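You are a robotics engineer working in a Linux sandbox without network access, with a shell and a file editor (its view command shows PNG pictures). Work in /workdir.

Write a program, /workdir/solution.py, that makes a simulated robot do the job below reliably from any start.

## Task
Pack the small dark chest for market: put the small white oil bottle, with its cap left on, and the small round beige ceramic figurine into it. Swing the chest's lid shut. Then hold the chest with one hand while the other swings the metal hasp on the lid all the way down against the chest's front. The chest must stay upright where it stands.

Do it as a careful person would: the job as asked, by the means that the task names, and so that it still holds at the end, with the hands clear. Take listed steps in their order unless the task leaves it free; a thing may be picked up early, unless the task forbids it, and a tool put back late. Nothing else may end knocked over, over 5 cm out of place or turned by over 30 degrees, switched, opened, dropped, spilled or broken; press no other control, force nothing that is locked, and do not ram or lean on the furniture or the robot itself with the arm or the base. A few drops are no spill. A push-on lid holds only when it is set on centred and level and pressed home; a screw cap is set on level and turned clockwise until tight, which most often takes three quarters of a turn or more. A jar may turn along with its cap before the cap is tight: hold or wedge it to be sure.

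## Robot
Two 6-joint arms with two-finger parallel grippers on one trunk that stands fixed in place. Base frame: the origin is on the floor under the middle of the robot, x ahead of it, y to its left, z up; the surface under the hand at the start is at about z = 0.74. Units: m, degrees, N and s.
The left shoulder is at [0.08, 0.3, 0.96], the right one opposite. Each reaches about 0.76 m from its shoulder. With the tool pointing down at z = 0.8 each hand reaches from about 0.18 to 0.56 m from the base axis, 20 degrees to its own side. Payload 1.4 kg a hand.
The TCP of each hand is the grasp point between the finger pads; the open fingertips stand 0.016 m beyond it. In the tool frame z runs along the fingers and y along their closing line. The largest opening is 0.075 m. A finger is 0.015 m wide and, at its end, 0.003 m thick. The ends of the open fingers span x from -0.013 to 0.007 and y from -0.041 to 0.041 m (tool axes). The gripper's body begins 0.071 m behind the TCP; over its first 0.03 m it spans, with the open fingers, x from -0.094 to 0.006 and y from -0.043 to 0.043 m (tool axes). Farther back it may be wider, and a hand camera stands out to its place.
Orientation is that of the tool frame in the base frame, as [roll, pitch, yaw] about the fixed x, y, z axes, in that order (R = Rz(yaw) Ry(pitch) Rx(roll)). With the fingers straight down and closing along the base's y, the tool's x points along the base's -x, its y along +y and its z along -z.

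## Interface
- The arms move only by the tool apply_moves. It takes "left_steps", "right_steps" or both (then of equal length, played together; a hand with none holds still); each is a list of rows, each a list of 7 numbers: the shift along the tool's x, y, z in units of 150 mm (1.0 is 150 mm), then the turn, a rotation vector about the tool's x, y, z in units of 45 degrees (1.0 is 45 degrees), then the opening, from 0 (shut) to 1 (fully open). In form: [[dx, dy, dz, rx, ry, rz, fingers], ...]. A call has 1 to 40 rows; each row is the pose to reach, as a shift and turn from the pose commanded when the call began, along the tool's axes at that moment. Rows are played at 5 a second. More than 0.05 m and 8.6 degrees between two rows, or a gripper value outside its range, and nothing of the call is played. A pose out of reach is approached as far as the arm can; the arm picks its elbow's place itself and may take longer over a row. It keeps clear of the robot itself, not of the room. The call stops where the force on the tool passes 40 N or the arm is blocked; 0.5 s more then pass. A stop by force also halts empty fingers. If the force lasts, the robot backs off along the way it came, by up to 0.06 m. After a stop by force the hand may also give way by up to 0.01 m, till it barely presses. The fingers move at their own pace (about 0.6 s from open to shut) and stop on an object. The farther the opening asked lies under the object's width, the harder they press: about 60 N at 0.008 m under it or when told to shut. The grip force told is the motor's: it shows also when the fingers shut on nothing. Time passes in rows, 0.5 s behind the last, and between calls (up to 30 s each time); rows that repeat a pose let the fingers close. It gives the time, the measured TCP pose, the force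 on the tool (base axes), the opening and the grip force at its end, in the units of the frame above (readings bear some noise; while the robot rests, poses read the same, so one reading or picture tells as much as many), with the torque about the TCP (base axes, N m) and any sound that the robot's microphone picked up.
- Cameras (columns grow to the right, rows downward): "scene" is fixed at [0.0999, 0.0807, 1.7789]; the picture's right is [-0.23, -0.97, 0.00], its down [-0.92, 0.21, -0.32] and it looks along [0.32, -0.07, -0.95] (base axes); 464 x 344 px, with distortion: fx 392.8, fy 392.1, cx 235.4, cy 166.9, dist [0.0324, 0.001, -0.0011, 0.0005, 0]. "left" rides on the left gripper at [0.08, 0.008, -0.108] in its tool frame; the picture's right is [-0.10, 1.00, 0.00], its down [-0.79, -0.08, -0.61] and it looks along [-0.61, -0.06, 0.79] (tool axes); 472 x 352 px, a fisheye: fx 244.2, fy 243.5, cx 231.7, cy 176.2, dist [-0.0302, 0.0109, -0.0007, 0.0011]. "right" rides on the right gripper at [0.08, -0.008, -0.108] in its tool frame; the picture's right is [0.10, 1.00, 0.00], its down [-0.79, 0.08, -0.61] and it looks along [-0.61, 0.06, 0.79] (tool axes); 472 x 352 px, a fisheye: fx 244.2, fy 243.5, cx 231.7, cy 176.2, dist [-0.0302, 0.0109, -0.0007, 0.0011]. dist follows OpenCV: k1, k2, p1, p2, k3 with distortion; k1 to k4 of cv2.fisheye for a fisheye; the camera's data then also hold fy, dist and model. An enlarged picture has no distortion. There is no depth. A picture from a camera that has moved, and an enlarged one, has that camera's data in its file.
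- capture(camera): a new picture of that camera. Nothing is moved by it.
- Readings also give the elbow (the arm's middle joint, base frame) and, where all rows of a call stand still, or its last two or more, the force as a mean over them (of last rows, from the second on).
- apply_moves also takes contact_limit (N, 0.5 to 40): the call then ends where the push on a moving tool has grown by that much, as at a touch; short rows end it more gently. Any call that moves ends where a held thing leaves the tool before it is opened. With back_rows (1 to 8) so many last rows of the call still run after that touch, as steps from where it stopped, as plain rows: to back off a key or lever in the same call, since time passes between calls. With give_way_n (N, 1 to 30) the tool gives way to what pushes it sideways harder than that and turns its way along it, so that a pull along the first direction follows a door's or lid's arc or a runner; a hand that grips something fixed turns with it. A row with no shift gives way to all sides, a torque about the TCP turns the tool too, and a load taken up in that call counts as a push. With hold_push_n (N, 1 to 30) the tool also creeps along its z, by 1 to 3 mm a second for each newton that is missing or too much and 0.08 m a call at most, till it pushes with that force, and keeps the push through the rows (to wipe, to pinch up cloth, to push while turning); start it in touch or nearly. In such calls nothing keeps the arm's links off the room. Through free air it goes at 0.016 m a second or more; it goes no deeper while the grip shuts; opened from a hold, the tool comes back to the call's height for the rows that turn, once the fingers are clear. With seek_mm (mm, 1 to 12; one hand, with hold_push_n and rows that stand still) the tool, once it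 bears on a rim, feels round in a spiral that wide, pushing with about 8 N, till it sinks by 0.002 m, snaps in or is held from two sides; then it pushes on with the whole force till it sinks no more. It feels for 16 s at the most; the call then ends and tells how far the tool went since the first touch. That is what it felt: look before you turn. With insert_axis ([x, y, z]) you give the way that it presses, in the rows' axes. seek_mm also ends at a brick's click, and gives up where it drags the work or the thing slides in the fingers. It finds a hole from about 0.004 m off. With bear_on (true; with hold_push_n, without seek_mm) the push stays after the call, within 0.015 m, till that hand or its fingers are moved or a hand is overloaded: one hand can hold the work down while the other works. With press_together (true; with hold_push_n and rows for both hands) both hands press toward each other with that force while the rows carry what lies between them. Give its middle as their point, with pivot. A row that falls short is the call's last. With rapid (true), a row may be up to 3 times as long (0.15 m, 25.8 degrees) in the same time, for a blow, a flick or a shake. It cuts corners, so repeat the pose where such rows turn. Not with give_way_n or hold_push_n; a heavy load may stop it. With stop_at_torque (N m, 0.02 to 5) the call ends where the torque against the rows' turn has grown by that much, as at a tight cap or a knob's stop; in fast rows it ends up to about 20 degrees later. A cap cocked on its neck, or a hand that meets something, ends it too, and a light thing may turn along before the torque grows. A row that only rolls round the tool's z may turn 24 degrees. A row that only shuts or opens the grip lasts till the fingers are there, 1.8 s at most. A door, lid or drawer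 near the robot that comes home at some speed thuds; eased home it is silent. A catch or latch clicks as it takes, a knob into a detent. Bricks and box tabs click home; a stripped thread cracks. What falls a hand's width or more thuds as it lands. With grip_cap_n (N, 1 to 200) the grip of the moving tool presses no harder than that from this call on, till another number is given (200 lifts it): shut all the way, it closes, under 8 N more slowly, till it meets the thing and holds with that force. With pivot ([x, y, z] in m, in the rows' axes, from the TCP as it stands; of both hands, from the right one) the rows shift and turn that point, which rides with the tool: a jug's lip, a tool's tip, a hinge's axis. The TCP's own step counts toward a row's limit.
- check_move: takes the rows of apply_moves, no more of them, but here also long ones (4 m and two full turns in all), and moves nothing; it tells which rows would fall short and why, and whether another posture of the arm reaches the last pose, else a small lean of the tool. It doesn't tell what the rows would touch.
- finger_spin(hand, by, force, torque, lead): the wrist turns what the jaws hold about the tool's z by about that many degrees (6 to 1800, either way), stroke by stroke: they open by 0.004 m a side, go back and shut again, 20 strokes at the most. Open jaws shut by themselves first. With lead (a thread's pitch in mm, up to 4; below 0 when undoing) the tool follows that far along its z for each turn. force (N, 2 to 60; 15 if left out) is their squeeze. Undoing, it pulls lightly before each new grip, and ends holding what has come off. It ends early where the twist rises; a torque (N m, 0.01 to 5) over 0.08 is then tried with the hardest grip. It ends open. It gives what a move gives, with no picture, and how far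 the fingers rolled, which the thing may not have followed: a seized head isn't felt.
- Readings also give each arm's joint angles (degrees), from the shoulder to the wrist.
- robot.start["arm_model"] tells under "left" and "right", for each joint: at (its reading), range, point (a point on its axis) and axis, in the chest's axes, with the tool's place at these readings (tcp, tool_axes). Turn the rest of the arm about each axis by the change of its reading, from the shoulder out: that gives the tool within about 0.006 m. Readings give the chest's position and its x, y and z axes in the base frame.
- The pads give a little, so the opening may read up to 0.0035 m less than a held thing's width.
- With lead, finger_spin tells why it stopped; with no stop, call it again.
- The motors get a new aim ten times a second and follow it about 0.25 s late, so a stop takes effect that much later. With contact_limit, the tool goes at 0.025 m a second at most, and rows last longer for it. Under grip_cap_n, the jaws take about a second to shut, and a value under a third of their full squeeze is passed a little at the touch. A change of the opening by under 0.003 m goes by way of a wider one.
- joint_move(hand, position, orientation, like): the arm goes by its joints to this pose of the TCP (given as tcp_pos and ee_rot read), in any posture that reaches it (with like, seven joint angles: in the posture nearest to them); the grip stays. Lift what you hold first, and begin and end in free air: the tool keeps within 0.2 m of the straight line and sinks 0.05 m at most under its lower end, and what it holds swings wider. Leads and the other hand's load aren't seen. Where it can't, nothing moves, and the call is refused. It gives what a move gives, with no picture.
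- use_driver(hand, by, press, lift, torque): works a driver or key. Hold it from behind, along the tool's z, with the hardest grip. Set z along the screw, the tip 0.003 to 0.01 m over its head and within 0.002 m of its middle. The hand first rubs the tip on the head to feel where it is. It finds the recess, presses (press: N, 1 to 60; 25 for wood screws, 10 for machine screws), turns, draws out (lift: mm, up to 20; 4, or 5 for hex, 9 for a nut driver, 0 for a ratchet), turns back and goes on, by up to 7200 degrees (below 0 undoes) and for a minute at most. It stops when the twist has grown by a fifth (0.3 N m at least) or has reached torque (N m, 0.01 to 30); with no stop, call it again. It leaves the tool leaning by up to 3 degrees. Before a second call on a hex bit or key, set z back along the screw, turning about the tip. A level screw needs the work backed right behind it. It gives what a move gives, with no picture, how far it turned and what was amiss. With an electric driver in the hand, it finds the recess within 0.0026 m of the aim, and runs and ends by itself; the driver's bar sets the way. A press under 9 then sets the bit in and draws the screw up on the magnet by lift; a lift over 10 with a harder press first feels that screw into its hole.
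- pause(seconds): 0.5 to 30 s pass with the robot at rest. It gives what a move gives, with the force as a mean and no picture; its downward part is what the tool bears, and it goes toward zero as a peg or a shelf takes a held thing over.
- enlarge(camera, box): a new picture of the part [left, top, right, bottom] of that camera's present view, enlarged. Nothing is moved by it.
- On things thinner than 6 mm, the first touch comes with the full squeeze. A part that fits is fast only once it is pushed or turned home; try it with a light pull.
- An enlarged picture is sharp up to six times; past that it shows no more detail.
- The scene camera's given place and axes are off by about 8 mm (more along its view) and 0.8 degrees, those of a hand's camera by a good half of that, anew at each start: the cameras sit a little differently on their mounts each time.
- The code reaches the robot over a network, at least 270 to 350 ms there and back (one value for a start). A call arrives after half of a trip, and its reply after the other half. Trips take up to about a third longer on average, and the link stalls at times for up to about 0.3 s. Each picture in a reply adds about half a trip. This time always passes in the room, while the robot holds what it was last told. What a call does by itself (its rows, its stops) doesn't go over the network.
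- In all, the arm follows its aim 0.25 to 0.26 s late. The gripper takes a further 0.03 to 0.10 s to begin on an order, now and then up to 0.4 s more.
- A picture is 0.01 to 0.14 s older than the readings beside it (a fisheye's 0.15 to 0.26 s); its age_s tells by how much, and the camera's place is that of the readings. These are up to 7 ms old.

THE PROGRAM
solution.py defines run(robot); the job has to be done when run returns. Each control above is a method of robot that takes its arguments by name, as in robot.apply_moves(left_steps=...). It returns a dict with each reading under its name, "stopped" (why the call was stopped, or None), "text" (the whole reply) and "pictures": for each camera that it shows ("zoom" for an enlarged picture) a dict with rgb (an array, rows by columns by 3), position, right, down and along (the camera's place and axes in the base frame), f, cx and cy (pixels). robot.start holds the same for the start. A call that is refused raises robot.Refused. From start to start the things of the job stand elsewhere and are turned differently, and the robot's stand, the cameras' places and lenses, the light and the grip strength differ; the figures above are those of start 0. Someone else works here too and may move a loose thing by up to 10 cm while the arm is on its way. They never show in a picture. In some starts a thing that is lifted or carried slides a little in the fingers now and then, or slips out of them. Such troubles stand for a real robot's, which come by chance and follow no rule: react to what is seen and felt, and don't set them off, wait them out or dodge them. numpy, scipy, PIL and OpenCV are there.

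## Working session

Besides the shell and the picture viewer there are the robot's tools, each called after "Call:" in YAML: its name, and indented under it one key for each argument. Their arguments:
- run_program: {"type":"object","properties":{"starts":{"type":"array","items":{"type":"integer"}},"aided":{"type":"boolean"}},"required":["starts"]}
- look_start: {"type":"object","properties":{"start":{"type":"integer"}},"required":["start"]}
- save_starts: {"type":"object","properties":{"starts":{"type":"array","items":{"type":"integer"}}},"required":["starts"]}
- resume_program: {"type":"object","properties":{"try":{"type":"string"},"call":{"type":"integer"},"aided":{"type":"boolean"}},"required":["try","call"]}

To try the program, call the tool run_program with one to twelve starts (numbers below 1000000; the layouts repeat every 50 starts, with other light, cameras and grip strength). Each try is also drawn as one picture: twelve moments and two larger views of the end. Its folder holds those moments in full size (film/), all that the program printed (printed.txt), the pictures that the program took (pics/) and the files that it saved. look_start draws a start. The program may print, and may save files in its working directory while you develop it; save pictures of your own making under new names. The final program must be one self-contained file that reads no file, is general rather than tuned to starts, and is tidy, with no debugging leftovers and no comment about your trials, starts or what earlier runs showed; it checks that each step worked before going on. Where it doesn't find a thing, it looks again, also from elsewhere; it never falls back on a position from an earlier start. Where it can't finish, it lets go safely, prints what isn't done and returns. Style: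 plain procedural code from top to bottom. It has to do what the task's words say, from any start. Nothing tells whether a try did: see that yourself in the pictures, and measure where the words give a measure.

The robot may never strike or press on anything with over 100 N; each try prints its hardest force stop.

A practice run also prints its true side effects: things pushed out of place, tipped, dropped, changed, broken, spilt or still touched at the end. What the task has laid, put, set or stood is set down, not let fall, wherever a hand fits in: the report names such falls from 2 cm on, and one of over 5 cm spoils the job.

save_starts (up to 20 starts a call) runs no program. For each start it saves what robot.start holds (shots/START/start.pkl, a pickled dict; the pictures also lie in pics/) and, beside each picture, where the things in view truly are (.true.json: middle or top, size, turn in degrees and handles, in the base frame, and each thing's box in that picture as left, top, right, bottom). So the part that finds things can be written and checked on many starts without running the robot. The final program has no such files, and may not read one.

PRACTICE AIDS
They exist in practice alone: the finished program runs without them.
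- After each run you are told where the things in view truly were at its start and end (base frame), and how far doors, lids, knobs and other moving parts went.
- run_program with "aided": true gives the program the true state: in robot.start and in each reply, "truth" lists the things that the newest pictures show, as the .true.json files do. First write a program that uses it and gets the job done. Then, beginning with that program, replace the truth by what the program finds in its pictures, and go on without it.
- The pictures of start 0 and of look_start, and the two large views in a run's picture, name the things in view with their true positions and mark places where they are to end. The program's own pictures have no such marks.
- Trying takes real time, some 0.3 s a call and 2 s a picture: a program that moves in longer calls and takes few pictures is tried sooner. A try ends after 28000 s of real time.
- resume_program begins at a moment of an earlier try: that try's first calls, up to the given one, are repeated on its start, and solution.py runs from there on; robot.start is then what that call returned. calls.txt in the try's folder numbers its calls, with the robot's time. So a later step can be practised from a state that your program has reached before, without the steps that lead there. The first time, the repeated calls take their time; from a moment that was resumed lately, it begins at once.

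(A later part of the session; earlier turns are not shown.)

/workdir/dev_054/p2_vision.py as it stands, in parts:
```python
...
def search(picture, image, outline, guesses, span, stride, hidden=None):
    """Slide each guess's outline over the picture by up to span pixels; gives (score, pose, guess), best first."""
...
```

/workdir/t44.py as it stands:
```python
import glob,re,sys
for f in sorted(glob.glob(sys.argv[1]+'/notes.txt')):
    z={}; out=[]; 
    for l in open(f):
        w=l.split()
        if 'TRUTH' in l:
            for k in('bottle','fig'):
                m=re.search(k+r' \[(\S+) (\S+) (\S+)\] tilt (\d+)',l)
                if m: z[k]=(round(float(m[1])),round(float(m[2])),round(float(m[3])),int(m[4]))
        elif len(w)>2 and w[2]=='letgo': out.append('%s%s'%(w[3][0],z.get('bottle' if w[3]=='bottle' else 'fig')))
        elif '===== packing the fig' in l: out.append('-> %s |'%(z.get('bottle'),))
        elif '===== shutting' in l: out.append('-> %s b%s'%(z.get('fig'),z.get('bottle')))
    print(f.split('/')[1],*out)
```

```bash
cd /workdir; grep -v TRUTH runs/055_start414/notes.txt | grep "=====\|scene\|lids\|hasp\|plan grip\|letgo" | cut -c1-140 | head -50
```

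```text
0 t0 ===== finding the things
2 t3 lids ((100 0.848 163))
3 t3 lids ((100 0.898 174) (90 0.597 116) (80 0.531 78.1) (70 0.589 83.6) (0 0.443 51.9))
3 t3 scene chest [417.5 -85.7 746.4] 6.98 0.898 174 100
5 t3 sight bottle scene ([539.1 268.4 749.4] [-0.070 0.998 -0.004]) 0.342 38 
6 t3 sight bottle scene ([539.4 327.4 742.7] [-0.042 -0.999 0.006]) 0.339 37 
7 t3 sight bottle scene ([379.8 -213.6 748.5] [0.001 0.006 1.000]) 0.652 48.3 
9 t3 sight figurine scene ([778.4 -165.7 773.2] [0.454 -0.867 -0.208]) 0.229 16.8 
10 t3 sight figurine scene ([365.2 82.3 749.7] [-0.394 0.842 -0.368]) 0.311 30.5 
20 t54 ===== packing the bottle
21 t54 lids ((100 0.891 176) (90 0.577 112) (80 0.518 70.9) (70 0.601 81.8) (0 0.403 50.4))
21 t54 scene chest [417.5 -85.8 740.3] 6.95 0.891 176 100
23 t54 sight bottle scene ([540.5 270.1 743.3] [-0.070 0.998 -0.005]) 0.372 41.2 
24 t54 sight bottle scene ([538.8 330.4 745.4] [-0.038 -0.999 -0.011]) 0.354 38.6 
25 t54 sight bottle scene ([379.5 -213.8 747.8] [0.005 0.006 1.000]) 0.717 53.1 
25 t54 plan grip bottle right 0.0173 [1.4 10.8 126.6 15.2 37.2 -49.3] 60.1 45
28 t75 plan grip bottle right 0.0173 [0.2 10.3 127.2 15.2 37.2 -49.5] 59 45
54 t126 letgo bottle
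59 t138 lids ((100 0.893 175) (90 0.586 111) (80 0.535 76.6) (70 0.579 80.5) (0 0.384 46.8))
59 t138 scene chest [417.0 -86.4 739.9] 6.81 0.893 175 100
60 t138 sight bottle scene ([441.9 -116.8 749.2] [-0.009 0.024 1.000]) 0.664 39.9 inside
60 t138 ===== packing the figurine
61 t138 lids ((100 0.907 178) (90 0.586 114) (80 0.542 77.6) (70 0.558 77.6) (0 0.398 47.7))
61 t138 scene chest [416.9 -86.3 740.1] 6.8 0.907 178 100
63 t138 sight figurine scene ([832.9 -185.8 770.1] [-0.933 0.296 -0.206]) 0.223 16 
64 t138 sight figurine scene ([358.1 97.1 715.4] [0.002 0.002 1.000]) 0.378 18.2 
79 t194 plan grip figurine right 0.0168 [53.3 38.4 86.5 20.1 -0.0 0.0] 53.3 35
82 t212 plan grip figurine right 0.0168 [52.9 38.1 86.9 20.0 0.0 0.0] 52.9 35
115 t270 letgo figurine
120 t282 lids ((100 0.885 177) (90 0.595 117) (80 0.454 63.5) (70 0.576 79.5) (0 0.452 53.8))
120 t282 scene chest [416.9 -86.4 739.8] 6.81 0.885 177 100
121 t282 sight figurine scene ([413.5 -77.8 746.7] [0.020 0.005 1.000]) 0.804 38.6 inside
121 t282 ===== shutting the lid
122 t282 lids ((100 0.889 177) (90 0.592 115) (80 0.541 77.3) (70 0.543 77.6) (0 0.408 51))
122 t282 scene chest [416.9 -86.3 740.1] 6.81 0.889 177 100
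138 t339 lids ((100 0.311 58.8) (90 0.179 31.1) (80 0.232 31.5) (70 0.319 44) (0 0.908 114))
138 t339 scene chest [417.0 -85.9 741.7] 6.22 0.908 114 0
138 t339 ===== swinging the hasp down
139 t339 lids ((100 0.271 52.8) (90 0.264 52.8) (80 0.317 55.8) (70 0.243 33.5) (0 0.89 110))
139 t339 scene chest [416.9 -85.8 740.0] 6.24 0.89 110 0
166 t408 lids ((100 0.31 61.7) (90 0.313 59.8) (80 0.304 45) (70 0.273 37.4) (0 0.85 105))
166 t408 scene chest [413.9 -85.6 740.0] 4.74 0.85 105 0
167 t408 hasp scene 0 [6.4 6.1 4.7 3.0 2.8 2.8 2.2 1.9 1.7 1.6 1.5 1.5] 1.45
```

Call:
run_program:
  starts: [430,435,437,451,452,454,455,457,465,470,476,483]
  aided: true

```text
start 430: the program ran to its end; ended at 311 s after 139 calls; force stops 0; side effects: none; picture: runs/056_start430/film.png
truly, at the start (base frame, m): cream hen figurine middle [0.397, 0.098, 0.777], turned -68.0 degrees; small dark chest middle [0.517, -0.043, 0.807], turned -84.0 degrees; small oil bottle middle [0.482, -0.262, 0.781], turned -90.0 degrees; chest lid middle [0.601, -0.033, 0.922], turned to 100.0 degrees (shut 0.0, open 100.0); chest hasp middle [0.622, -0.031, 1.0], turned to 120.0 degrees (shut 0.0, open 120.0); lid middle [0.482, -0.262, 0.818], turned -90.0 degrees; wire bow middle [0.698, 0.25, 0.75], turned -90.0 degrees; marker pen middle [0.68, -0.362, 0.749], turned -82.0 degrees; front end fondant slice middle [0.46, 0.685, 0.784], turned -90.0 degrees; second fondant slice middle [0.5, 0.685, 0.784], turned -90.0 degrees; third fondant slice middle [0.54, 0.685, 0.784], turned -90.0 degrees; green plastic board middle [0.54, 0.685, 0.746], turned -90.0 degrees; rear end fondant slice middle [0.58, 0.685, 0.784], turned -90.0 degrees
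truly, at the end (base frame, m): small dark chest middle [0.516, -0.042, 0.807], turned -84.0 degrees; chest lid middle [0.522, -0.042, 0.896], turned to -0.0 degrees (shut 0.0, open 100.0); chest hasp middle [0.467, -0.048, 0.854], turned to -0.0 degrees (shut 0.0, open 120.0); front end fondant slice middle [0.46, 0.685, 0.784], turned -90.0 degrees; second fondant slice middle [0.5, 0.685, 0.784], turned -90.0 degrees; third fondant slice middle [0.54, 0.685, 0.784], turned -90.0 degrees; kitchen scale tare button middle [0.414, -0.84, 0.759], slid to -0.0 (shut 0.0, open 0.002); green plastic board middle [0.54, 0.685, 0.746], turned -90.0 degrees; kitchen scale middle [0.49, -0.785, 0.749], turned -90.0 degrees; rear end fondant slice middle [0.58, 0.685, 0.784], turned -90.0 degrees
truly, parts that move: chest lid turns from 0 (shut) to 100 (open) degrees: 100 at the start, -0 to 100 on the way, -0 at the end; chest hasp turns from 0 (shut) to 120 (open) degrees: 120 at the start, -0 to 120 on the way, -0 at the end; taped carton front flap turns from 0 (shut) to 150 (open) degrees: -0 at the start, -0 to -0 on the way, -0 at the end; opened carton left flap turns from 0 (shut) to 150 (open) degrees: -0 at the start, -0 to -0 on the way, -0 at the end; kitchen scale tare button slides from 0 (shut) to 2 (open) mm: -0 at the start, -0 to -0 on the way, -0 at the end
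Done.

start 435: the program ran to its end; ended at 349 s after 160 calls; force stops 0; side effects: none; picture: runs/056_start435/film.png
truly, at the start (base frame, m): cream hen figurine middle [0.499, 0.175, 0.777], turned 107.0 degrees; small dark chest middle [0.578, 0.0, 0.807], turned -90.0 degrees; small oil bottle middle [0.544, -0.17, 0.781], turned -90.0 degrees; chest lid middle [0.662, 0.0, 0.922], turned to 100.0 degrees (shut 0.0, open 100.0); chest hasp middle [0.684, 0.0, 1.0], turned to 120.0 degrees (shut 0.0, open 120.0); lid middle [0.544, -0.17, 0.818], turned -90.0 degrees; wire bow middle [0.698, 0.3, 0.75], turned -90.0 degrees; marker pen middle [0.742, -0.27, 0.749], turned -82.0 degrees
truly, at the end (base frame, m): small dark chest middle [0.576, 0.001, 0.807], turned -90.0 degrees; chest lid middle [0.582, 0.001, 0.896], turned to -0.0 degrees (shut 0.0, open 100.0); chest hasp middle [0.527, 0.001, 0.854], turned to -0.0 degrees (shut 0.0, open 120.0); kitchen scale middle [0.49, -0.735, 0.749], turned -90.0 degrees
truly, parts that move: chest lid turns from 0 (shut) to 100 (open) degrees: 100 at the start, -0 to 100 on the way, -0 at the end; chest hasp turns from 0 (shut) to 120 (open) degrees: 120 at the start, -0 to 120 on the way, -0 at the end; opened carton front flap turns from 0 (shut) to 150 (open) degrees: -0 at the start, -0 to -0 on the way, -0 at the end; opened carton left flap turns from 0 (shut) to 150 (open) degrees: -0 at the start, -0 to -0 on the way, -0 at the end; kitchen scale tare button slides from 0 (shut) to 2 (open) mm: -0 at the start, -0 to -0 on the way, -0 at the end; taped carton front flap turns from 0 (shut) to 150 (open) degrees: -0 at the start, -0 to -0 on the way, -0 at the end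; taped carton right flap turns from 0 (shut) to 150 (open) degrees: -0 at the start, -0 to -0 on the way, -0 at the end; taped carton left flap turns from 0 (shut) to 150 (open) degrees: -0 at the start, -0 to -0 on the way, -0 at the end
packing the bottle: the bottle is no longer where it was seen
Done.

start 437: the program ran to its end; ended at 314 s after 142 calls; force stops 0; side effects: none; picture: runs/056_start437/film.png
truly, at the start (base frame, m): cream hen figurine middle [0.513, 0.267, 0.777], turned -7.0 degrees; small dark chest middle [0.572, 0.0, 0.807], turned -90.0 degrees; small oil bottle middle [0.538, -0.17, 0.781], turned -90.0 degrees; chest lid middle [0.656, 0.0, 0.922], turned to 100.0 degrees (shut 0.0, open 100.0); chest hasp middle [0.678, 0.0, 1.0], turned to 120.0 degrees (shut 0.0, open 120.0); lid middle [0.538, -0.17, 0.818], turned -90.0 degrees; wire bow middle [0.648, 0.3, 0.75], turned -90.0 degrees; marker pen middle [0.736, -0.27, 0.749], turned -82.0 degrees; front end fondant slice middle [0.41, 0.735, 0.784], turned -90.0 degrees; second fondant slice middle [0.45, 0.735, 0.784], turned -90.0 degrees
truly, at the end (base frame, m): small dark chest middle [0.57, -0.002, 0.807], turned -89.0 degrees; chest lid middle [0.575, -0.002, 0.896], turned to -0.0 degrees (shut 0.0, open 100.0); chest hasp middle [0.52, -0.004, 0.854], turned to -0.0 degrees (shut 0.0, open 120.0); kitchen scale tare button middle [0.364, -0.79, 0.759], slid to -0.0 (shut 0.0, open 0.002); kitchen scale middle [0.44, -0.735, 0.749], turned -90.0 degrees; green plastic board middle [0.49, 0.735, 0.746], turned -90.0 degrees
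truly, parts that move: chest lid turns from 0 (shut) to 100 (open) degrees: 100 at the start, -0 to 100 on the way, -0 at the end; chest hasp turns from 0 (shut) to 120 (open) degrees: 120 at the start, -0 to 120 on the way, -0 at the end; opened carton front flap turns from 0 (shut) to 150 (open) degrees: -0 at the start, -0 to -0 on the way, -0 at the end; opened carton left flap turns from 0 (shut) to 150 (open) degrees: -0 at the start, -0 to -0 on the way, -0 at the end; taped carton front flap turns from 0 (shut) to 150 (open) degrees: -0 at the start, -0 to -0 on the way, -0 at the end; taped carton right flap turns from 0 (shut) to 150 (open) degrees: -0 at the start, -0 to -0 on the way, -0 at the end; taped carton left flap turns from 0 (shut) to 150 (open) degrees: -0 at the start, -0 to -0 on the way, -0 at the end; kitchen scale tare button slides from 0 (shut) to 2 (open) mm: -0 at the start, -0 to -0 on the way, -0 at the end
Done.

start 451: the program ran to its end; ended at 319 s after 130 calls; force stops 0; side effects: none; picture: runs/056_start451/film.png
truly, at the start (base frame, m): cream hen figurine middle [0.496, 0.332, 0.777], turned -31.0 degrees; small dark chest middle [0.423, 0.13, 0.807], turned -92.0 degrees; small oil bottle middle [0.482, -0.052, 0.781], turned -90.0 degrees; chest lid middle [0.507, 0.127, 0.922], turned to 100.0 degrees (shut 0.0, open 100.0); chest hasp middle [0.529, 0.127, 1.0], turned to 120.0 degrees (shut 0.0, open 120.0); front end fondant slice middle [0.46, 0.735, 0.784], turned -90.0 degrees; lid middle [0.482, -0.052, 0.818], turned -90.0 degrees; second fondant slice middle [0.5, 0.735, 0.784], turned -90.0 degrees; third fondant slice middle [0.54, 0.735, 0.784], turned -90.0 degrees; green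 plastic board middle [0.54, 0.735, 0.746], turned -90.0 degrees; marker pen middle [0.68, -0.152, 0.749], turned -82.0 degrees
truly, at the end (base frame, m): small dark chest middle [0.42, 0.13, 0.807], turned -91.0 degrees; chest lid middle [0.426, 0.13, 0.896], turned to -0.0 degrees (shut 0.0, open 100.0); chest hasp middle [0.371, 0.131, 0.854], turned to -0.0 degrees (shut 0.0, open 120.0); kitchen scale middle [0.49, -0.735, 0.749], turned -90.0 degrees
truly, parts that move: chest lid turns from 0 (shut) to 100 (open) degrees: 100 at the start, -0 to 100 on the way, -0 at the end; chest hasp turns from 0 (shut) to 120 (open) degrees: 120 at the start, -0 to 120 on the way, -0 at the end; kitchen scale tare button slides from 0 (shut) to 2 (open) mm: -0 at the start, -0 to -0 on the way, -0 at the end; taped carton front flap turns from 0 (shut) to 150 (open) degrees: -0 at the start, -0 to -0 on the way, -0 at the end
Done.

start 452: the program ran to its end; ended at 339 s after 142 calls; force stops 0; side effects: none; picture: runs/056_start452/film.png
truly, at the start (base frame, m): cream hen figurine middle [0.466, 0.138, 0.777], turned 156.0 degrees; small dark chest middle [0.405, -0.05, 0.807], turned -90.0 degrees; small oil bottle middle [0.371, -0.22, 0.781], turned -90.0 degrees; chest lid middle [0.489, -0.05, 0.922], turned to 100.0 degrees (shut 0.0, open 100.0); chest hasp middle [0.511, -0.05, 1.0], turned to 120.0 degrees (shut 0.0, open 120.0); lid middle [0.371, -0.22, 0.818], turned -90.0 degrees; marker pen middle [0.569, -0.32, 0.749], turned -82.0 degrees; wire bow middle [0.648, 0.25, 0.75], turned -90.0 degrees; front end fondant slice middle [0.41, 0.685, 0.784], turned -90.0 degrees; second fondant slice middle [0.45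, 0.685, 0.784], turned -90.0 degrees; third fondant slice middle [0.49, 0.685, 0.784], turned -90.0 degrees; rear end fondant slice middle [0.53, 0.685, 0.784], turned -90.0 degrees; green plastic board middle [0.49, 0.685, 0.746], turned -90.0 degrees
truly, at the end (base frame, m): small dark chest middle [0.404, -0.051, 0.807], turned -91.0 degrees; chest lid middle [0.41, -0.051, 0.896], turned to -0.0 degrees (shut 0.0, open 100.0); chest hasp middle [0.355, -0.05, 0.854], turned to -0.0 degrees (shut 0.0, open 120.0); kitchen scale middle [0.44, -0.785, 0.749], turned -90.0 degrees
truly, parts that move: chest lid turns from 0 (shut) to 100 (open) degrees: 100 at the start, -0 to 100 on the way, -0 at the end; chest hasp turns from 0 (shut) to 120 (open) degrees: 120 at the start, -0 to 120 on the way, -0 at the end; kitchen scale tare button slides from 0 (shut) to 2 (open) mm: -0 at the start, -0 to -0 on the way, -0 at the end; opened carton front flap turns from 0 (shut) to 150 (open) degrees: -0 at the start, -0 to -0 on the way, -0 at the end; opened carton left flap turns from 0 (shut) to 150 (open) degrees: -0 at the start, -0 to -0 on the way, -0 at the end
Done.

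start 454: the program ran to its end; ended at 331 s after 139 calls; force stops 0; side effects: none; picture: runs/056_start454/film.png
truly, at the start (base frame, m): cream hen figurine middle [0.338, 0.207, 0.777], turned 35.0 degrees; small dark chest middle [0.427, -0.032, 0.807], turned -96.0 degrees; small oil bottle middle [0.382, -0.203, 0.781], turned -90.0 degrees; chest lid middle [0.511, -0.041, 0.922], turned to 100.0 degrees (shut 0.0, open 100.0); chest hasp middle [0.532, -0.043, 1.0], turned to 120.0 degrees (shut 0.0, open 120.0); lid middle [0.382, -0.203, 0.818], turned -90.0 degrees; wire bow middle [0.598, 0.3, 0.75], turned -90.0 degrees; marker pen middle [0.58, -0.303, 0.749], turned -82.0 degrees; top wax paper sheet middle [0.664, -0.593, 0.741]; middle wax paper sheet middle [0.663, -0.595, 0.741]; bottom wax paper sheet middle [0.662, -0.597, 0.74]; second fondant slice middle [0.4, 0.735, 0.784], turned -90.0 degrees; front end fondant slice middle [0.36, 0.735, 0.784], turned -90.0 degrees; third fondant slice middle [0.44, 0.735, 0.784], turned -90.0 degrees
truly, at the end (base frame, m): small dark chest middle [0.426, -0.033, 0.807], turned -96.0 degrees; chest lid middle [0.432, -0.034, 0.896], turned to -0.0 degrees (shut 0.0, open 100.0); chest hasp middle [0.377, -0.028, 0.854], turned to -0.0 degrees (shut 0.0, open 120.0); front end fondant slice middle [0.36, 0.735, 0.784], turned -90.0 degrees; second fondant slice middle [0.4, 0.735, 0.784], turned -90.0 degrees; third fondant slice middle [0.44, 0.735, 0.784], turned -90.0 degrees; kitchen scale middle [0.39, -0.735, 0.749], turned -90.0 degrees; green plastic board middle [0.44, 0.735, 0.746], turned -90.0 degrees; rear end fondant slice middle [0.48, 0.735, 0.784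], turned -90.0 degrees
truly, parts that move: chest lid turns from 0 (shut) to 100 (open) degrees: 100 at the start, -0 to 100 on the way, -0 at the end; chest hasp turns from 0 (shut) to 120 (open) degrees: 120 at the start, -0 to 120 on the way, -0 at the end; kitchen scale tare button slides from 0 (shut) to 2 (open) mm: -0 at the start, -0 to -0 on the way, -0 at the end; opened carton front flap turns from 0 (shut) to 150 (open) degrees: -0 at the start, -0 to -0 on the way, -0 at the end; opened carton left flap turns from 0 (shut) to 150 (open) degrees: -0 at the start, -0 to -0 on the way, -0 at the end
Done.

start 455: the program ran to its end; ended at 306 s after 132 calls; force stops 0; side effects: none; picture: runs/056_start455/film.png
truly, at the start (base frame, m): cream hen figurine middle [0.52, 0.105, 0.777], turned 90.0 degrees; small dark chest middle [0.489, -0.015, 0.807], turned -97.0 degrees; small oil bottle middle [0.453, -0.17, 0.781], turned -90.0 degrees; chest lid middle [0.573, -0.026, 0.922], turned to 100.0 degrees (shut 0.0, open 100.0); chest hasp middle [0.594, -0.029, 1.0], turned to 120.0 degrees (shut 0.0, open 120.0); lid middle [0.453, -0.17, 0.818], turned -90.0 degrees; wire bow middle [0.598, 0.3, 0.75], turned -90.0 degrees; marker pen middle [0.651, -0.27, 0.749], turned -82.0 degrees; top wax paper sheet middle [0.664, -0.593, 0.741]; middle wax paper sheet middle [0.663, -0.595, 0.741]; bottom wax paper sheet middle [0.662, -0.597, 0.74]
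truly, at the end (base frame, m): small dark chest middle [0.489, -0.016, 0.807], turned -97.0 degrees; chest lid middle [0.495, -0.017, 0.896], turned to -0.0 degrees (shut 0.0, open 100.0); chest hasp middle [0.44, -0.01, 0.854], turned to -0.0 degrees (shut 0.0, open 120.0); kitchen scale middle [0.39, -0.735, 0.749], turned -90.0 degrees; green plastic board middle [0.44, 0.735, 0.746], turned -90.0 degrees
truly, parts that move: chest lid turns from 0 (shut) to 100 (open) degrees: 100 at the start, -0 to 100 on the way, -0 at the end; chest hasp turns from 0 (shut) to 120 (open) degrees: 120 at the start, -0 to 120 on the way, -0 at the end; opened carton front flap turns from 0 (shut) to 150 (open) degrees: -0 at the start, -0 to -0 on the way, -0 at the end; opened carton left flap turns from 0 (shut) to 150 (open) degrees: -0 at the start, -0 to -0 on the way, -0 at the end; taped carton front flap turns from 0 (shut) to 150 (open) degrees: -0 at the start, -0 to -0 on the way, -0 at the end; opened carton right flap turns from 0 (shut) to 150 (open) degrees: -0 at the start, -0 to -0 on the way, -0 at the end; opened carton torn flap turns from 0 (shut) to 150 (open) degrees: -0 at the start, -0 to -0 on the way, -0 at the end; opened carton back flap turns from 0 (shut) to 150 (open) degrees: -0 at the start, -0 to -0 on the way, -0 at the end
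Done.

start 457: the program ran to its end; ended at 314 s after 132 calls; force stops 0; side effects: none; picture: runs/056_start457/film.png
truly, at the start (base frame, m): cream hen figurine middle [0.448, 0.166, 0.777], turned -45.0 degrees; small dark chest middle [0.442, -0.05, 0.807], turned -90.0 degrees; small oil bottle middle [0.408, -0.22, 0.781], turned -90.0 degrees; chest lid middle [0.526, -0.05, 0.922], turned to 100.0 degrees (shut 0.0, open 100.0); chest hasp middle [0.548, -0.05, 1.0], turned to 120.0 degrees (shut 0.0, open 120.0); lid middle [0.408, -0.22, 0.818], turned -90.0 degrees; marker pen middle [0.606, -0.32, 0.749], turned -82.0 degrees; wire bow middle [0.698, 0.25, 0.75], turned -90.0 degrees; front end fondant slice middle [0.46, 0.685, 0.784], turned -90.0 degrees; second fondant slice middle [0.5, 0.685, 0.784], turned -90.0 degrees; third fondant slice middle [0.54, 0.685, 0.784], turned -90.0 degrees; green plastic board middle [0.54, 0.685, 0.746], turned -90.0 degrees; rear end fondant slice middle [0.58, 0.685, 0.784], turned -90.0 degrees
truly, at the end (base frame, m): small dark chest middle [0.44, -0.05, 0.807], turned -92.0 degrees; chest lid middle [0.446, -0.05, 0.896], turned to -0.0 degrees (shut 0.0, open 100.0); chest hasp middle [0.391, -0.049, 0.854], turned to -0.0 degrees (shut 0.0, open 120.0); front end fondant slice middle [0.46, 0.685, 0.784], turned -90.0 degrees; second fondant slice middle [0.5, 0.685, 0.784], turned -90.0 degrees; third fondant slice middle [0.54, 0.685, 0.784], turned -90.0 degrees; green plastic board middle [0.54, 0.685, 0.746], turned -90.0 degrees; rear end fondant slice middle [0.58, 0.685, 0.784], turned -90.0 degrees; kitchen scale middle [0.49, -0.785, 0.749], turned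 -90.0 degrees
truly, parts that move: chest lid turns from 0 (shut) to 100 (open) degrees: 100 at the start, -0 to 100 on the way, -0 at the end; chest hasp turns from 0 (shut) to 120 (open) degrees: 120 at the start, -0 to 120 on the way, -0 at the end; opened carton front flap turns from 0 (shut) to 150 (open) degrees: -0 at the start, -0 to -0 on the way, -0 at the end; opened carton left flap turns from 0 (shut) to 150 (open) degrees: -0 at the start, -0 to -0 on the way, -0 at the end; kitchen scale tare button slides from 0 (shut) to 2 (open) mm: -0 at the start, -0 to -0 on the way, -0 at the end
Done.

start 465: the program ran to its end; ended at 318 s after 134 calls; force stops 0; side effects: none; picture: runs/056_start465/film.png
truly, at the start (base frame, m): cream hen figurine middle [0.377, 0.411, 0.777], turned -121.0 degrees; small dark chest middle [0.416, 0.159, 0.807], turned -90.0 degrees; small oil bottle middle [0.382, -0.011, 0.781], turned -90.0 degrees; chest lid middle [0.5, 0.159, 0.922], turned to 100.0 degrees (shut 0.0, open 100.0); chest hasp middle [0.522, 0.159, 1.0], turned to 120.0 degrees (shut 0.0, open 120.0); wire bow middle [0.598, 0.3, 0.75], turned -90.0 degrees; marker pen middle [0.58, -0.111, 0.749], turned -82.0 degrees; lid middle [0.382, -0.011, 0.818], turned -90.0 degrees; top wax paper sheet middle [0.664, -0.593, 0.741]; middle wax paper sheet middle [0.663, -0.595, 0.741]; bottom wax paper sheet middle [0.662, -0.597, 0.74]; second fondant slice middle [0.4, 0.735, 0.784], turned -90.0 degrees; front end fondant slice middle [0.36, 0.735, 0.784], turned -90.0 degrees; third fondant slice middle [0.44, 0.735, 0.784], turned -90.0 degrees
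truly, at the end (base frame, m): small dark chest middle [0.405, 0.157, 0.807], turned -85.0 degrees; chest lid middle [0.411, 0.157, 0.896], turned to -0.0 degrees (shut 0.0, open 100.0); chest hasp middle [0.356, 0.153, 0.854], turned to -0.0 degrees (shut 0.0, open 120.0); second fondant slice middle [0.4, 0.735, 0.784], turned -90.0 degrees; third fondant slice middle [0.44, 0.735, 0.784], turned -90.0 degrees; green plastic board middle [0.44, 0.735, 0.746], turned -90.0 degrees; kitchen scale middle [0.39, -0.735, 0.749], turned -90.0 degrees; rear end fondant slice middle [0.48, 0.735, 0.784], turned -90.0 degrees; kitchen scale tare button middle [0.314, -0.79, 0.759], slid to -0.0 (shut 0.0, open 0.002)
truly, parts that move: chest lid turns from 0 (shut) to 100 (open) degrees: 100 at the start, -0 to 100 on the way, -0 at the end; chest hasp turns from 0 (shut) to 120 (open) degrees: 120 at the start, -0 to 120 on the way, -0 at the end; taped carton front flap turns from 0 (shut) to 150 (open) degrees: -0 at the start, -0 to -0 on the way, -0 at the end; kitchen scale tare button slides from 0 (shut) to 2 (open) mm: -0 at the start, -0 to -0 on the way, -0 at the end
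Done.

start 470: the program ran to its end; ended at 359 s after 143 calls; force stops 0; side effects: none; picture: runs/056_start470/film.png
truly, at the start (base frame, m): cream hen figurine middle [0.411, 0.357, 0.777], turned -27.0 degrees; small dark chest middle [0.519, 0.158, 0.807], turned -90.0 degrees; small oil bottle middle [0.482, -0.054, 0.781], turned -90.0 degrees; chest lid middle [0.603, 0.159, 0.922], turned to 100.0 degrees (shut 0.0, open 100.0); chest hasp middle [0.625, 0.159, 1.0], turned to 120.0 degrees (shut 0.0, open 120.0); lid middle [0.482, -0.054, 0.818], turned -90.0 degrees; wire bow middle [0.698, 0.35, 0.75], turned -90.0 degrees; marker pen middle [0.68, -0.154, 0.749], turned -82.0 degrees; kitchen scale middle [0.49, -0.685, 0.749], turned -90.0 degrees
truly, at the end (base frame, m): small dark chest middle [0.517, 0.158, 0.807], turned -89.0 degrees; chest lid middle [0.523, 0.158, 0.896], turned to -0.0 degrees (shut 0.0, open 100.0); chest hasp middle [0.467, 0.157, 0.854], turned to -0.0 degrees (shut 0.0, open 120.0); kitchen scale middle [0.49, -0.685, 0.749], turned -90.0 degrees
truly, parts that move: chest lid turns from 0 (shut) to 100 (open) degrees: 100 at the start, -0 to 100 on the way, -0 at the end; chest hasp turns from 0 (shut) to 120 (open) degrees: 120 at the start, -0 to 120 on the way, -0 at the end; kitchen scale tare button slides from 0 (shut) to 2 (open) mm: -0 at the start, -0 to -0 on the way, -0 at the end; taped carton front flap turns from 0 (shut) to 150 (open) degrees: -0 at the start, -0 to -0 on the way, -0 at the end; taped carton right flap turns from 0 (shut) to 150 (open) degrees: -0 at the start, -0 to -0 on the way, -0 at the end
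packing the figurine: the figurine is no longer where it was seen
Done.

start 476: the program ran to its end; ended at 334 s after 140 calls; force stops 0; side effects: none; picture: runs/056_start476/film.png
truly, at the start (base frame, m): cream hen figurine middle [0.477, 0.333, 0.777], turned -2.0 degrees; small dark chest middle [0.404, 0.102, 0.807], turned -90.0 degrees; small oil bottle middle [0.432, -0.121, 0.781], turned -90.0 degrees; chest lid middle [0.488, 0.102, 0.922], turned to 100.0 degrees (shut 0.0, open 100.0); chest hasp middle [0.51, 0.102, 1.0], turned to 120.0 degrees (shut 0.0, open 120.0); lid middle [0.432, -0.121, 0.818], turned -90.0 degrees; wire bow middle [0.648, 0.25, 0.75], turned -90.0 degrees; marker pen middle [0.63, -0.221, 0.749], turned -82.0 degrees; front end fondant slice middle [0.41, 0.685, 0.784], turned -90.0 degrees; second fondant slice middle [0.45, 0.685, 0.784], turned -90.0 degrees; third fondant slice middle [0.49, 0.685, 0.784], turned -90.0 degrees; rear end fondant slice middle [0.53, 0.685, 0.784], turned -90.0 degrees; green plastic board middle [0.49, 0.685, 0.746], turned -90.0 degrees
truly, at the end (base frame, m): small dark chest middle [0.399, 0.102, 0.807], turned -88.0 degrees; chest lid middle [0.405, 0.102, 0.896], turned to -0.0 degrees (shut 0.0, open 100.0); chest hasp middle [0.35, 0.1, 0.854], turned to -0.0 degrees (shut 0.0, open 120.0); third fondant slice middle [0.49, 0.685, 0.784], turned -90.0 degrees; kitchen scale middle [0.44, -0.785, 0.749], turned -90.0 degrees; green plastic board middle [0.49, 0.685, 0.746], turned -90.0 degrees; rear end fondant slice middle [0.53, 0.685, 0.784], turned -90.0 degrees
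truly, parts that move: chest lid turns from 0 (shut) to 100 (open) degrees: 100 at the start, -0 to 100 on the way, -0 at the end; chest hasp turns from 0 (shut) to 120 (open) degrees: 120 at the start, -0 to 120 on the way, -0 at the end; kitchen scale tare button slides from 0 (shut) to 2 (open) mm: -0 at the start, -0 to -0 on the way, -0 at the end; taped carton front flap turns from 0 (shut) to 150 (open) degrees: -0 at the start, -0 to -0 on the way, -0 at the end
Done.

start 483: the program ran to its end; ended at 307 s after 138 calls; force stops 0; side effects: none; picture: runs/056_start483/film.png
truly, at the start (base frame, m): cream hen figurine middle [0.523, 0.273, 0.777], turned -142.0 degrees; small dark chest middle [0.607, 0.05, 0.807], turned -90.0 degrees; small oil bottle middle [0.573, -0.12, 0.781], turned -90.0 degrees; chest lid middle [0.691, 0.05, 0.922], turned to 100.0 degrees (shut 0.0, open 100.0); chest hasp middle [0.713, 0.05, 1.0], turned to 120.0 degrees (shut 0.0, open 120.0); lid middle [0.573, -0.12, 0.818], turned -90.0 degrees; wire bow middle [0.698, 0.35, 0.75], turned -90.0 degrees; marker pen middle [0.771, -0.22, 0.749], turned -82.0 degrees; kitchen scale middle [0.49, -0.685, 0.749], turned -90.0 degrees
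truly, at the end (base frame, m): small dark chest middle [0.606, 0.05, 0.807], turned -90.0 degrees; chest lid middle [0.612, 0.05, 0.896], turned to -0.0 degrees (shut 0.0, open 100.0); chest hasp middle [0.557, 0.05, 0.854], turned to -0.0 degrees (shut 0.0, open 120.0); front end fondant slice middle [0.46, 0.785, 0.784], turned -90.0 degrees; kitchen scale middle [0.49, -0.685, 0.749], turned -90.0 degrees; second fondant slice middle [0.5, 0.785, 0.784], turned -90.0 degrees
truly, parts that move: chest lid turns from 0 (shut) to 100 (open) degrees: 100 at the start, -0 to 100 on the way, -0 at the end; chest hasp turns from 0 (shut) to 120 (open) degrees: 120 at the start, -0 to 120 on the way, -0 at the end; kitchen scale tare button slides from 0 (shut) to 2 (open) mm: -0 at the start, -0 to -0 on the way, -0 at the end; opened carton front flap turns from 0 (shut) to 150 (open) degrees: -0 at the start, -0 to -0 on the way, -0 at the end; opened carton left flap turns from 0 (shut) to 150 (open) degrees: -0 at the start, -0 to -0 on the way, -0 at the end; taped carton front flap turns from 0 (shut) to 150 (open) degrees: -0 at the start, -0 to -0 on the way, -0 at the end; taped carton right flap turns from 0 (shut) to 150 (open) degrees: -0 at the start, -0 to -0 on the way, -0 at the end; taped carton left flap turns from 0 (shut) to 150 (open) degrees: -0 at the start, -0 to -0 on the way, -0 at the end
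Done.
```

```bash
cd /workdir; python3 t44.py 'runs/056*'; grep "!!!!!\|STOP" runs/056*/notes.txt | cut -c1-170
```

```text
056_start430 b(17, -33, 56, 2) -> (16, -32, 48, 0) | f(3, 15, 57, 3) -> (6, 15, 44, 0) b(15, -32, 48, 0)
056_start435 b(18, -31, 58, 7) -> (14, -29, 48, 0) | f(11, 20, 60, 4) -> (7, 21, 44, 0) b(14, -30, 48, 0)
056_start437 b(17, -31, 66, 3) -> (15, -36, 48, 0) | f(8, 11, 70, 3) -> (-3, 6, 44, 0) b(16, -36, 48, 0)
056_start451 b(13, -31, 49, 2) -> (13, -33, 48, 0) | f(4, 16, 52, 2) -> (11, 18, 44, 0) b(13, -33, 48, 0)
056_start452 b(0, -28, 58, 1) -> (-8, -27, 48, 0) | f(9, 17, 50, 3) -> (12, 17, 44, 0) b(-8, -27, 48, 0)
056_start454 b(13, -33, 50, 1) -> (12, -32, 48, 0) | f(14, 12, 50, 4) -> (10, 16, 44, 0) b(12, -32, 48, 0)
056_start455 b(18, -33, 54, 1) -> (18, -32, 48, 0) | f(11, 16, 51, 4) -> (7, 16, 44, 0) b(18, -32, 48, 0)
056_start457 b(2, -34, 58, 1) -> (2, -34, 48, 0) | f(6, 16, 57, 4) -> (5, 16, 44, 0) b(2, -34, 48, 0)
056_start465 b(3, -31, 53, 4) -> (6, -32, 48, 0) | f(2, 17, 54, 7) -> (-4, 16, 44, 0) b(5, -32, 48, 0)
056_start470 b(9, -32, 49, 3) -> (9, -35, 48, 0) | f(7, 15, 57, 4) -> (8, 15, 44, 0) b(9, -35, 48, 0)
056_start476 b(7, -35, 51, 0) -> (9, -35, 48, 0) | f(4, 12, 52, 3) -> (7, 12, 44, 0) b(9, -35, 48, 0)
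056_start483 b(19, -32, 71, 3) -> (18, -31, 48, 0) | f(16, 16, 66, 10) -> (12, 20, 44, 0) b(18, -31, 48, 0)
runs/056_start435/notes.txt:13 t27 !!!!! packing the bottle the bottle is no longer where it was seen
runs/056_start470/notes.txt:54 t129 !!!!! packing the figurine the figurine is no longer where it was seen
```

```bash
cd /workdir; sed -n '/===== swinging/,$p' runs/056_start465/notes.txt | cut -c1-150; grep "TRUTH chest" runs/056_start465/notes.txt | cut -c1-90 | head -5; cat > t61.py <<'E'
import glob,re,sys,numpy as np
for f in sorted(sum((glob.glob(a+'/notes.txt') for a in sys.argv[1:]),[])):
    c=None;marks={};ph='start'
    for l in open(f):
        m=re.search(r'TRUTH chest \[(\S+) (\S+) \S+\] yaw (\S+) tilt (\d+)',l)
        if m:
            c=np.array([float(x) for x in m.groups()]); marks.setdefault('start',c); marks['tilt']=max(marks.get('tilt',0),c[3])
        if '===== shutting' in l: marks['pack']=c
        if '===== swinging' in l: marks['lid']=c
        if 'roles' in l: role=l.split()[3]
    d=lambda a,b:'%4.1f/%+.0f'%(np.linalg.norm((a-b)[:2]),(b-a)[2])
    print(f.split('/')[1],marks['start'][:2].round(),role,'pack',d(marks['start'],marks['pack']),'lid',d(marks['pack'],marks['lid']),'hasp',d(marks['lid'],c),'tilt',marks['tilt'])
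E
python3 t61.py 'runs/055*' 'runs/056*'
```

```text
106 t250 ===== swinging the hasp down
107 t250 lids ((100 0.383 96) (90 0.396 103) (80 0.448 114) (70 0.421 106) (0 0.893 172))
107 t250 scene chest [408.9 143.1 739.1] 2.3 0.893 172 0
107 t250 roles right {'push': 0.001, 'hold': 0.012, 'lower': 0.017, 'swing': 0.02, 'press': 0.019}
109 t258 sight chest left [-2.7 -2.0 3.0] [-1.5 -2.1 2.0] 0.902 37
110 t261 go left [-0.5 -0.4 -2.8] 0.368 0
111 t261 sight chest left [3.7 -0.6 -3.3] [2.1 2.1 -1.4] 0.708 34
113 t268 sight chest right [0.7 -6.3 1.3] [-3.1 3.5 2.7] 0.732 95.1
114 t271 go right [-0.5 -0.2 -2.2] 0.491 0
115 t271 sight chest right [-2.2 3.2 -0.5] [-0.200 0.212 0.610] 0.733 78.4
116 t274       TRUTH chest [416.0 157.3 740.0] yaw 3.0 tilt 0 bottle [5.4 -30.6 48.0] tilt 0 fig [-4.1 16.9 44.0] tilt 0
116 t274 go left [3.7 0.8 0.7] 1.31 0
117 t276       TRUTH chest [414.0 157.3 740.0] yaw 3.0 tilt 0 bottle [6.4 -30.7 48.0] tilt 0 fig [-3.1 16.9 44.0] tilt 0 hasp 119.9
117 t276 bear left 0 [2.8 -0.4 12.7] [-1.7 -1.9 4.3]
118 t278       TRUTH chest [411.0 157.5 740.0] yaw 5.0 tilt 0 bottle [6.2 -32.2 48.0] tilt 0 fig [-2.6 15.8 44.0] tilt 0 hasp 119.8
118 t278 squeeze 0.0609 1 [2.4 -1.8 15.4] [1.7 -0.2 4.8]
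119 t283       TRUTH hasp 27.2
121 t287       TRUTH fig [-3.6 15.9 44.0] tilt 0
121 t287 go right [-2.2 0.1 0.6] 0.29 0
122 t287       TRUTH hasp 27.1
122 t287 sight chest right [5.9 0.6 -1.3] [1.0 -0.9 -2.0] 0.651 105
123 t293       TRUTH hasp 11.7
124 t294       TRUTH hasp 0.1
124 t294 bear right -3 [0.950 0.359 1.617] [-3.3 -2.9 1.9]
125 t296       TRUTH hasp -0.0
125 t296 bear right -1 [-0.949 0.179 0.317] [-3.4 -3.3 3.4]
126 t297 bear right 1 [-2.9 -0.0 -1.8] [-4.1 -2.9 1.3]
127 t298 bear right 3 [-4.4 -0.3 -2.2] [-4.5 -4.8 2.3]
133 t316 lids ((100 0.427 111) (90 0.428 109) (80 0.449 118) (70 0.476 115) (0 0.941 177))
133 t316 scene chest [403.9 142.7 740.5] 4.56 0.941 177 0
134 t316 hasp scene 0 [7.6 7.6 7.6 4.8 4.5 4.3 3.9 3.5 3.3 2.9 2.7 2.2] 4.01
0 t0       TRUTH chest [422.0 159.0 740.0] yaw 0.0 tilt 0 bottle [-40.0 -170.0 41.0] tilt 
39 t86       TRUTH chest [416.0 157.3 740.0] yaw 3.0 tilt 0 bottle [6.4 -31.7 49.0] tilt 1
102 t236       TRUTH chest [416.0 157.2 740.0] yaw 2.0 tilt 0 bottle [5.9 -30.4 48.0] tilt
116 t274       TRUTH chest [416.0 157.3 740.0] yaw 3.0 tilt 0 bottle [5.4 -30.6 48.0] tilt
117 t276       TRUTH chest [414.0 157.3 740.0] yaw 3.0 tilt 0 bottle [6.4 -30.7 48.0] tilt
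055_start400 [431.  96.] right pack  0.0/+0 lid  0.9/+1 hasp  4.1/+2 tilt 0
055_start409 [479.   5.] left pack  0.0/+0 lid  0.0/+0 hasp  0.1/-1 tilt 0
055_start411 [438.  50.] right pack  0.0/+0 lid  0.0/+0 hasp  1.0/+1 tilt 0
055_start413 [555.  50.] right pack  0.0/+0 lid  1.0/+0 hasp  2.2/+0 tilt 0
055_start414 [421. -81.] left pack  1.0/+0 lid  1.3/-1 hasp  3.0/-1 tilt 0
055_start416 [484. -34.] right pack  1.0/+0 lid  0.9/-1 hasp  1.3/+1 tilt 0
055_start418 [542.  24.] left pack  0.0/+0 lid  1.0/+0 hasp  2.2/-1 tilt 0
055_start419 [449. -69.] right pack  1.0/+0 lid  1.4/+0 hasp  6.3/+2 tilt 0
055_start421 [441.  -4.] left pack  1.0/+0 lid  2.3/-1 hasp  3.6/+0 tilt 0
055_start422 [472. -83.] left pack  1.4/+0 lid  0.0/+0 hasp  1.3/-1 tilt 0
055_start424 [497. -28.] right pack  0.0/+0 lid  0.1/-1 hasp  1.3/+1 tilt 0
055_start429 [472. 184.] right pack  0.0/+0 lid  1.0/+0 hasp  4.1/+1 tilt 0
056_start430 [523. -42.] right pack  0.0/+0 lid  2.1/-1 hasp  2.2/+1 tilt 0
056_start435 [584.   0.] right pack  1.3/-1 lid  0.0/+0 hasp  1.0/+1 tilt 0
056_start437 [578.   0.] right pack  1.4/+0 lid  1.0/+0 hasp  2.2/+1 tilt 0
056_start451 [429. 130.] right pack  0.0/+0 lid  0.0/+0 hasp  3.0/+1 tilt 0
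056_start452 [411. -50.] left pack  0.0/+0 lid  1.0/+0 hasp  1.0/-1 tilt 0
056_start454 [433. -33.] left pack  1.0/+0 lid  2.1/+1 hasp  1.3/-1 tilt 0
056_start455 [495. -16.] left pack  0.0/+0 lid  1.4/+0 hasp  1.0/+0 tilt 0
056_start457 [448. -50.] left pack  0.0/+0 lid  1.1/-1 hasp  2.2/-1 tilt 0
056_start465 [422. 159.] right pack  6.2/+3 lid  0.1/-1 hasp  5.0/+3 tilt 0
056_start470 [525. 158.] right pack  1.0/+1 lid  0.0/+0 hasp  1.0/+0 tilt 0
056_start476 [410. 102.] right pack  2.2/+1 lid  2.1/-1 hasp  4.1/+2 tilt 0
056_start483 [613.  50.] right pack  0.0/+0 lid  0.0/+0 hasp  1.0/+0 tilt 0
```

```bash
cd /workdir; awk '$1>=22 && $1<=46' runs/056_start465/notes.txt | cut -c1-150; python3 lg.py runs/056_start465 28 44 | cut -c1-150
```

```text
22 t55       TRUTH bottle [-40.0 -170.0 42.0] tilt 1
22 t55 gripped 0.0226 [31.3 0.2 73.1] [-0.455 -0.002 -0.890]
23 t58       TRUTH bottle [-42.0 -168.0 69.0] tilt 1
24 t58 sight bottle left ([370.8 -22.6 770.8] [0.033 -0.015 0.999]) 0.821 55 
24 t58 held [-1.580 -1.350 0.490] [-0.445 0.013 -0.896] 0.0226
25 t65       TRUTH bottle [-5.0 -37.0 221.0] tilt 1
26 t65 sight chest left [1.9 -7.1 3.5] [-2.4 2.6 0.1] 0.864 92.4
27 t67       TRUTH bottle [-2.0 -27.0 202.0] tilt 3
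27 t67 go left [-0.910 1.253 -1.757] 0.223 0
28 t67 sight chest left [0.905 1.494 0.174] [0.005 0.155 0.220] 0.865 105
29 t67 sight bottle left ([415.4 120.1 904.5] [0.005 -0.041 0.999]) 0.794 54 
29 t67 held [0.077 -0.252 -1.209] [-0.419 0.012 -0.908] 0.0226
29 t67 release [4.7 -33.9 15.3] -74.7 28.8
30 t72       TRUTH bottle [0.0 -31.0 187.0] tilt 2
31 t73       TRUTH bottle [2.0 -32.0 190.0] tilt 3
31 t73 go left [-0.113 -0.420 -0.887] 0.068 1
32 t73 sight chest left [-1.216 0.675 -1.148] [0.794 -0.089 -0.044] 0.801 99.4
33 t77       TRUTH bottle [1.0 -32.0 132.0] tilt 3
33 t77 go left [-1.429 0.755 -1.790] 0.581 0
34 t77 sight chest left [-2.1 -0.6 0.1] [-0.074 -0.906 -0.045] 0.705 67
35 t80       TRUTH bottle [3.0 -31.0 92.0] tilt 3
35 t80 go left [-0.621 0.820 -1.309] 0.557 0
36 t80 sight chest left [0.504 -0.354 -0.523] [0.365 0.352 0.098] 0.667 68
37 t83       TRUTH bottle [4.0 -32.0 65.0] tilt 4
37 t83 go left [-0.317 0.165 -1.532] 0.0599 0
38 t84       TRUTH bottle [3.0 -31.0 53.0] tilt 4
38 t84 go left [-1.217 0.765 -1.632] 0.0814 0
38 t84 letgo bottle
39 t86       TRUTH chest [416.0 157.3 740.0] yaw 3.0 tilt 0 bottle [6.4 -31.7 49.0] tilt 1 fig [-25.7 255.4 37.0] tilt 0
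40 t89       TRUTH bottle [6.4 -31.7 48.0] tilt 0
41 t89 sight chest left [5.3 2.1 0.0] [-0.3 -0.2 -2.5] 0.81 81
43 t97 lids ((100 0.932 243) (90 0.694 181) (80 0.737 191) (70 0.693 167) (0 0.644 117))
43 t97 scene chest [410.0 143.0 740.3] 2.5 0.932 243 100
44 t97 sight bottle scene ([414.3 110.2 747.1] [0.051 0.022 0.998]) 0.866 58.9 inside
44 t97 ===== packing the figurine
45 t97 lids ((100 0.957 248) (90 0.719 185) (80 0.77 198) (70 0.724 171) (0 0.662 120))
45 t97 scene chest [410.1 142.9 739.9] 2.5 0.957 248 100
30 left 8 t 72.2 [  2.4 -24.2 228.7]  -76/ 29 F [4.6, -1.2, 1.3] o 0.0225 [-21.  15.  77.  68. -22.  50.]
31 left 2 t 73.4 [  3.  -25.8 231.2]  -75/ 29 F [2.5, 0.1, -0.8] o 0.0225 [-21.  15.  77.  67. -21.  50.]
33 left 7 t 76.9 [  1.7 -24.6 171.3]  -76/ 28 F [-0.6, -0.8, 2.1] o 0.0225 [-21.  17.  88.  55. -22.  50.]
35 left 5 t 79.7 [  2.5 -24.6 131.8]  -75/ 28 F [0.0, -0.9, 1.1] o 0.0225 [-20.  21.  92.  48. -22.  50.]
37 left 4 t 82.7 [  2.8 -25.2 103.6]  -75/ 29 F [1.0, -0.2, 0.9] o 0.0225 [-20.  23.  96.  41. -23.  51.]
38 left 3 t 84.1 [  1.9 -24.6  91.5]  -75/ 29 F [-0.2, -1.1, 1.2] o 0.0225 [-20.  24.  98.  38. -23.  51.]
39 left 6 t 86.1 [  3.6 -25.8  92.2]  -74/ 29 F [-1.9, 0.5, 0.4] o 0.0296 [-20.  24.  98.  38. -23.  51.]
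40 left 11 t 89.1 [  1.2 -23.6 189.5]  -75/ 29 F [0.2, 0.4, -2.4] o 0.0295 [-20.  16.  85.  59. -23.  50.]
42 left 30 t 97.0 [-195.6  377.3  219.7]   45/ 20 F [-2.2, -2.9, -1.1] o 0.0295 [ 55.  -8. 103.  64.  -0.   6.]
```

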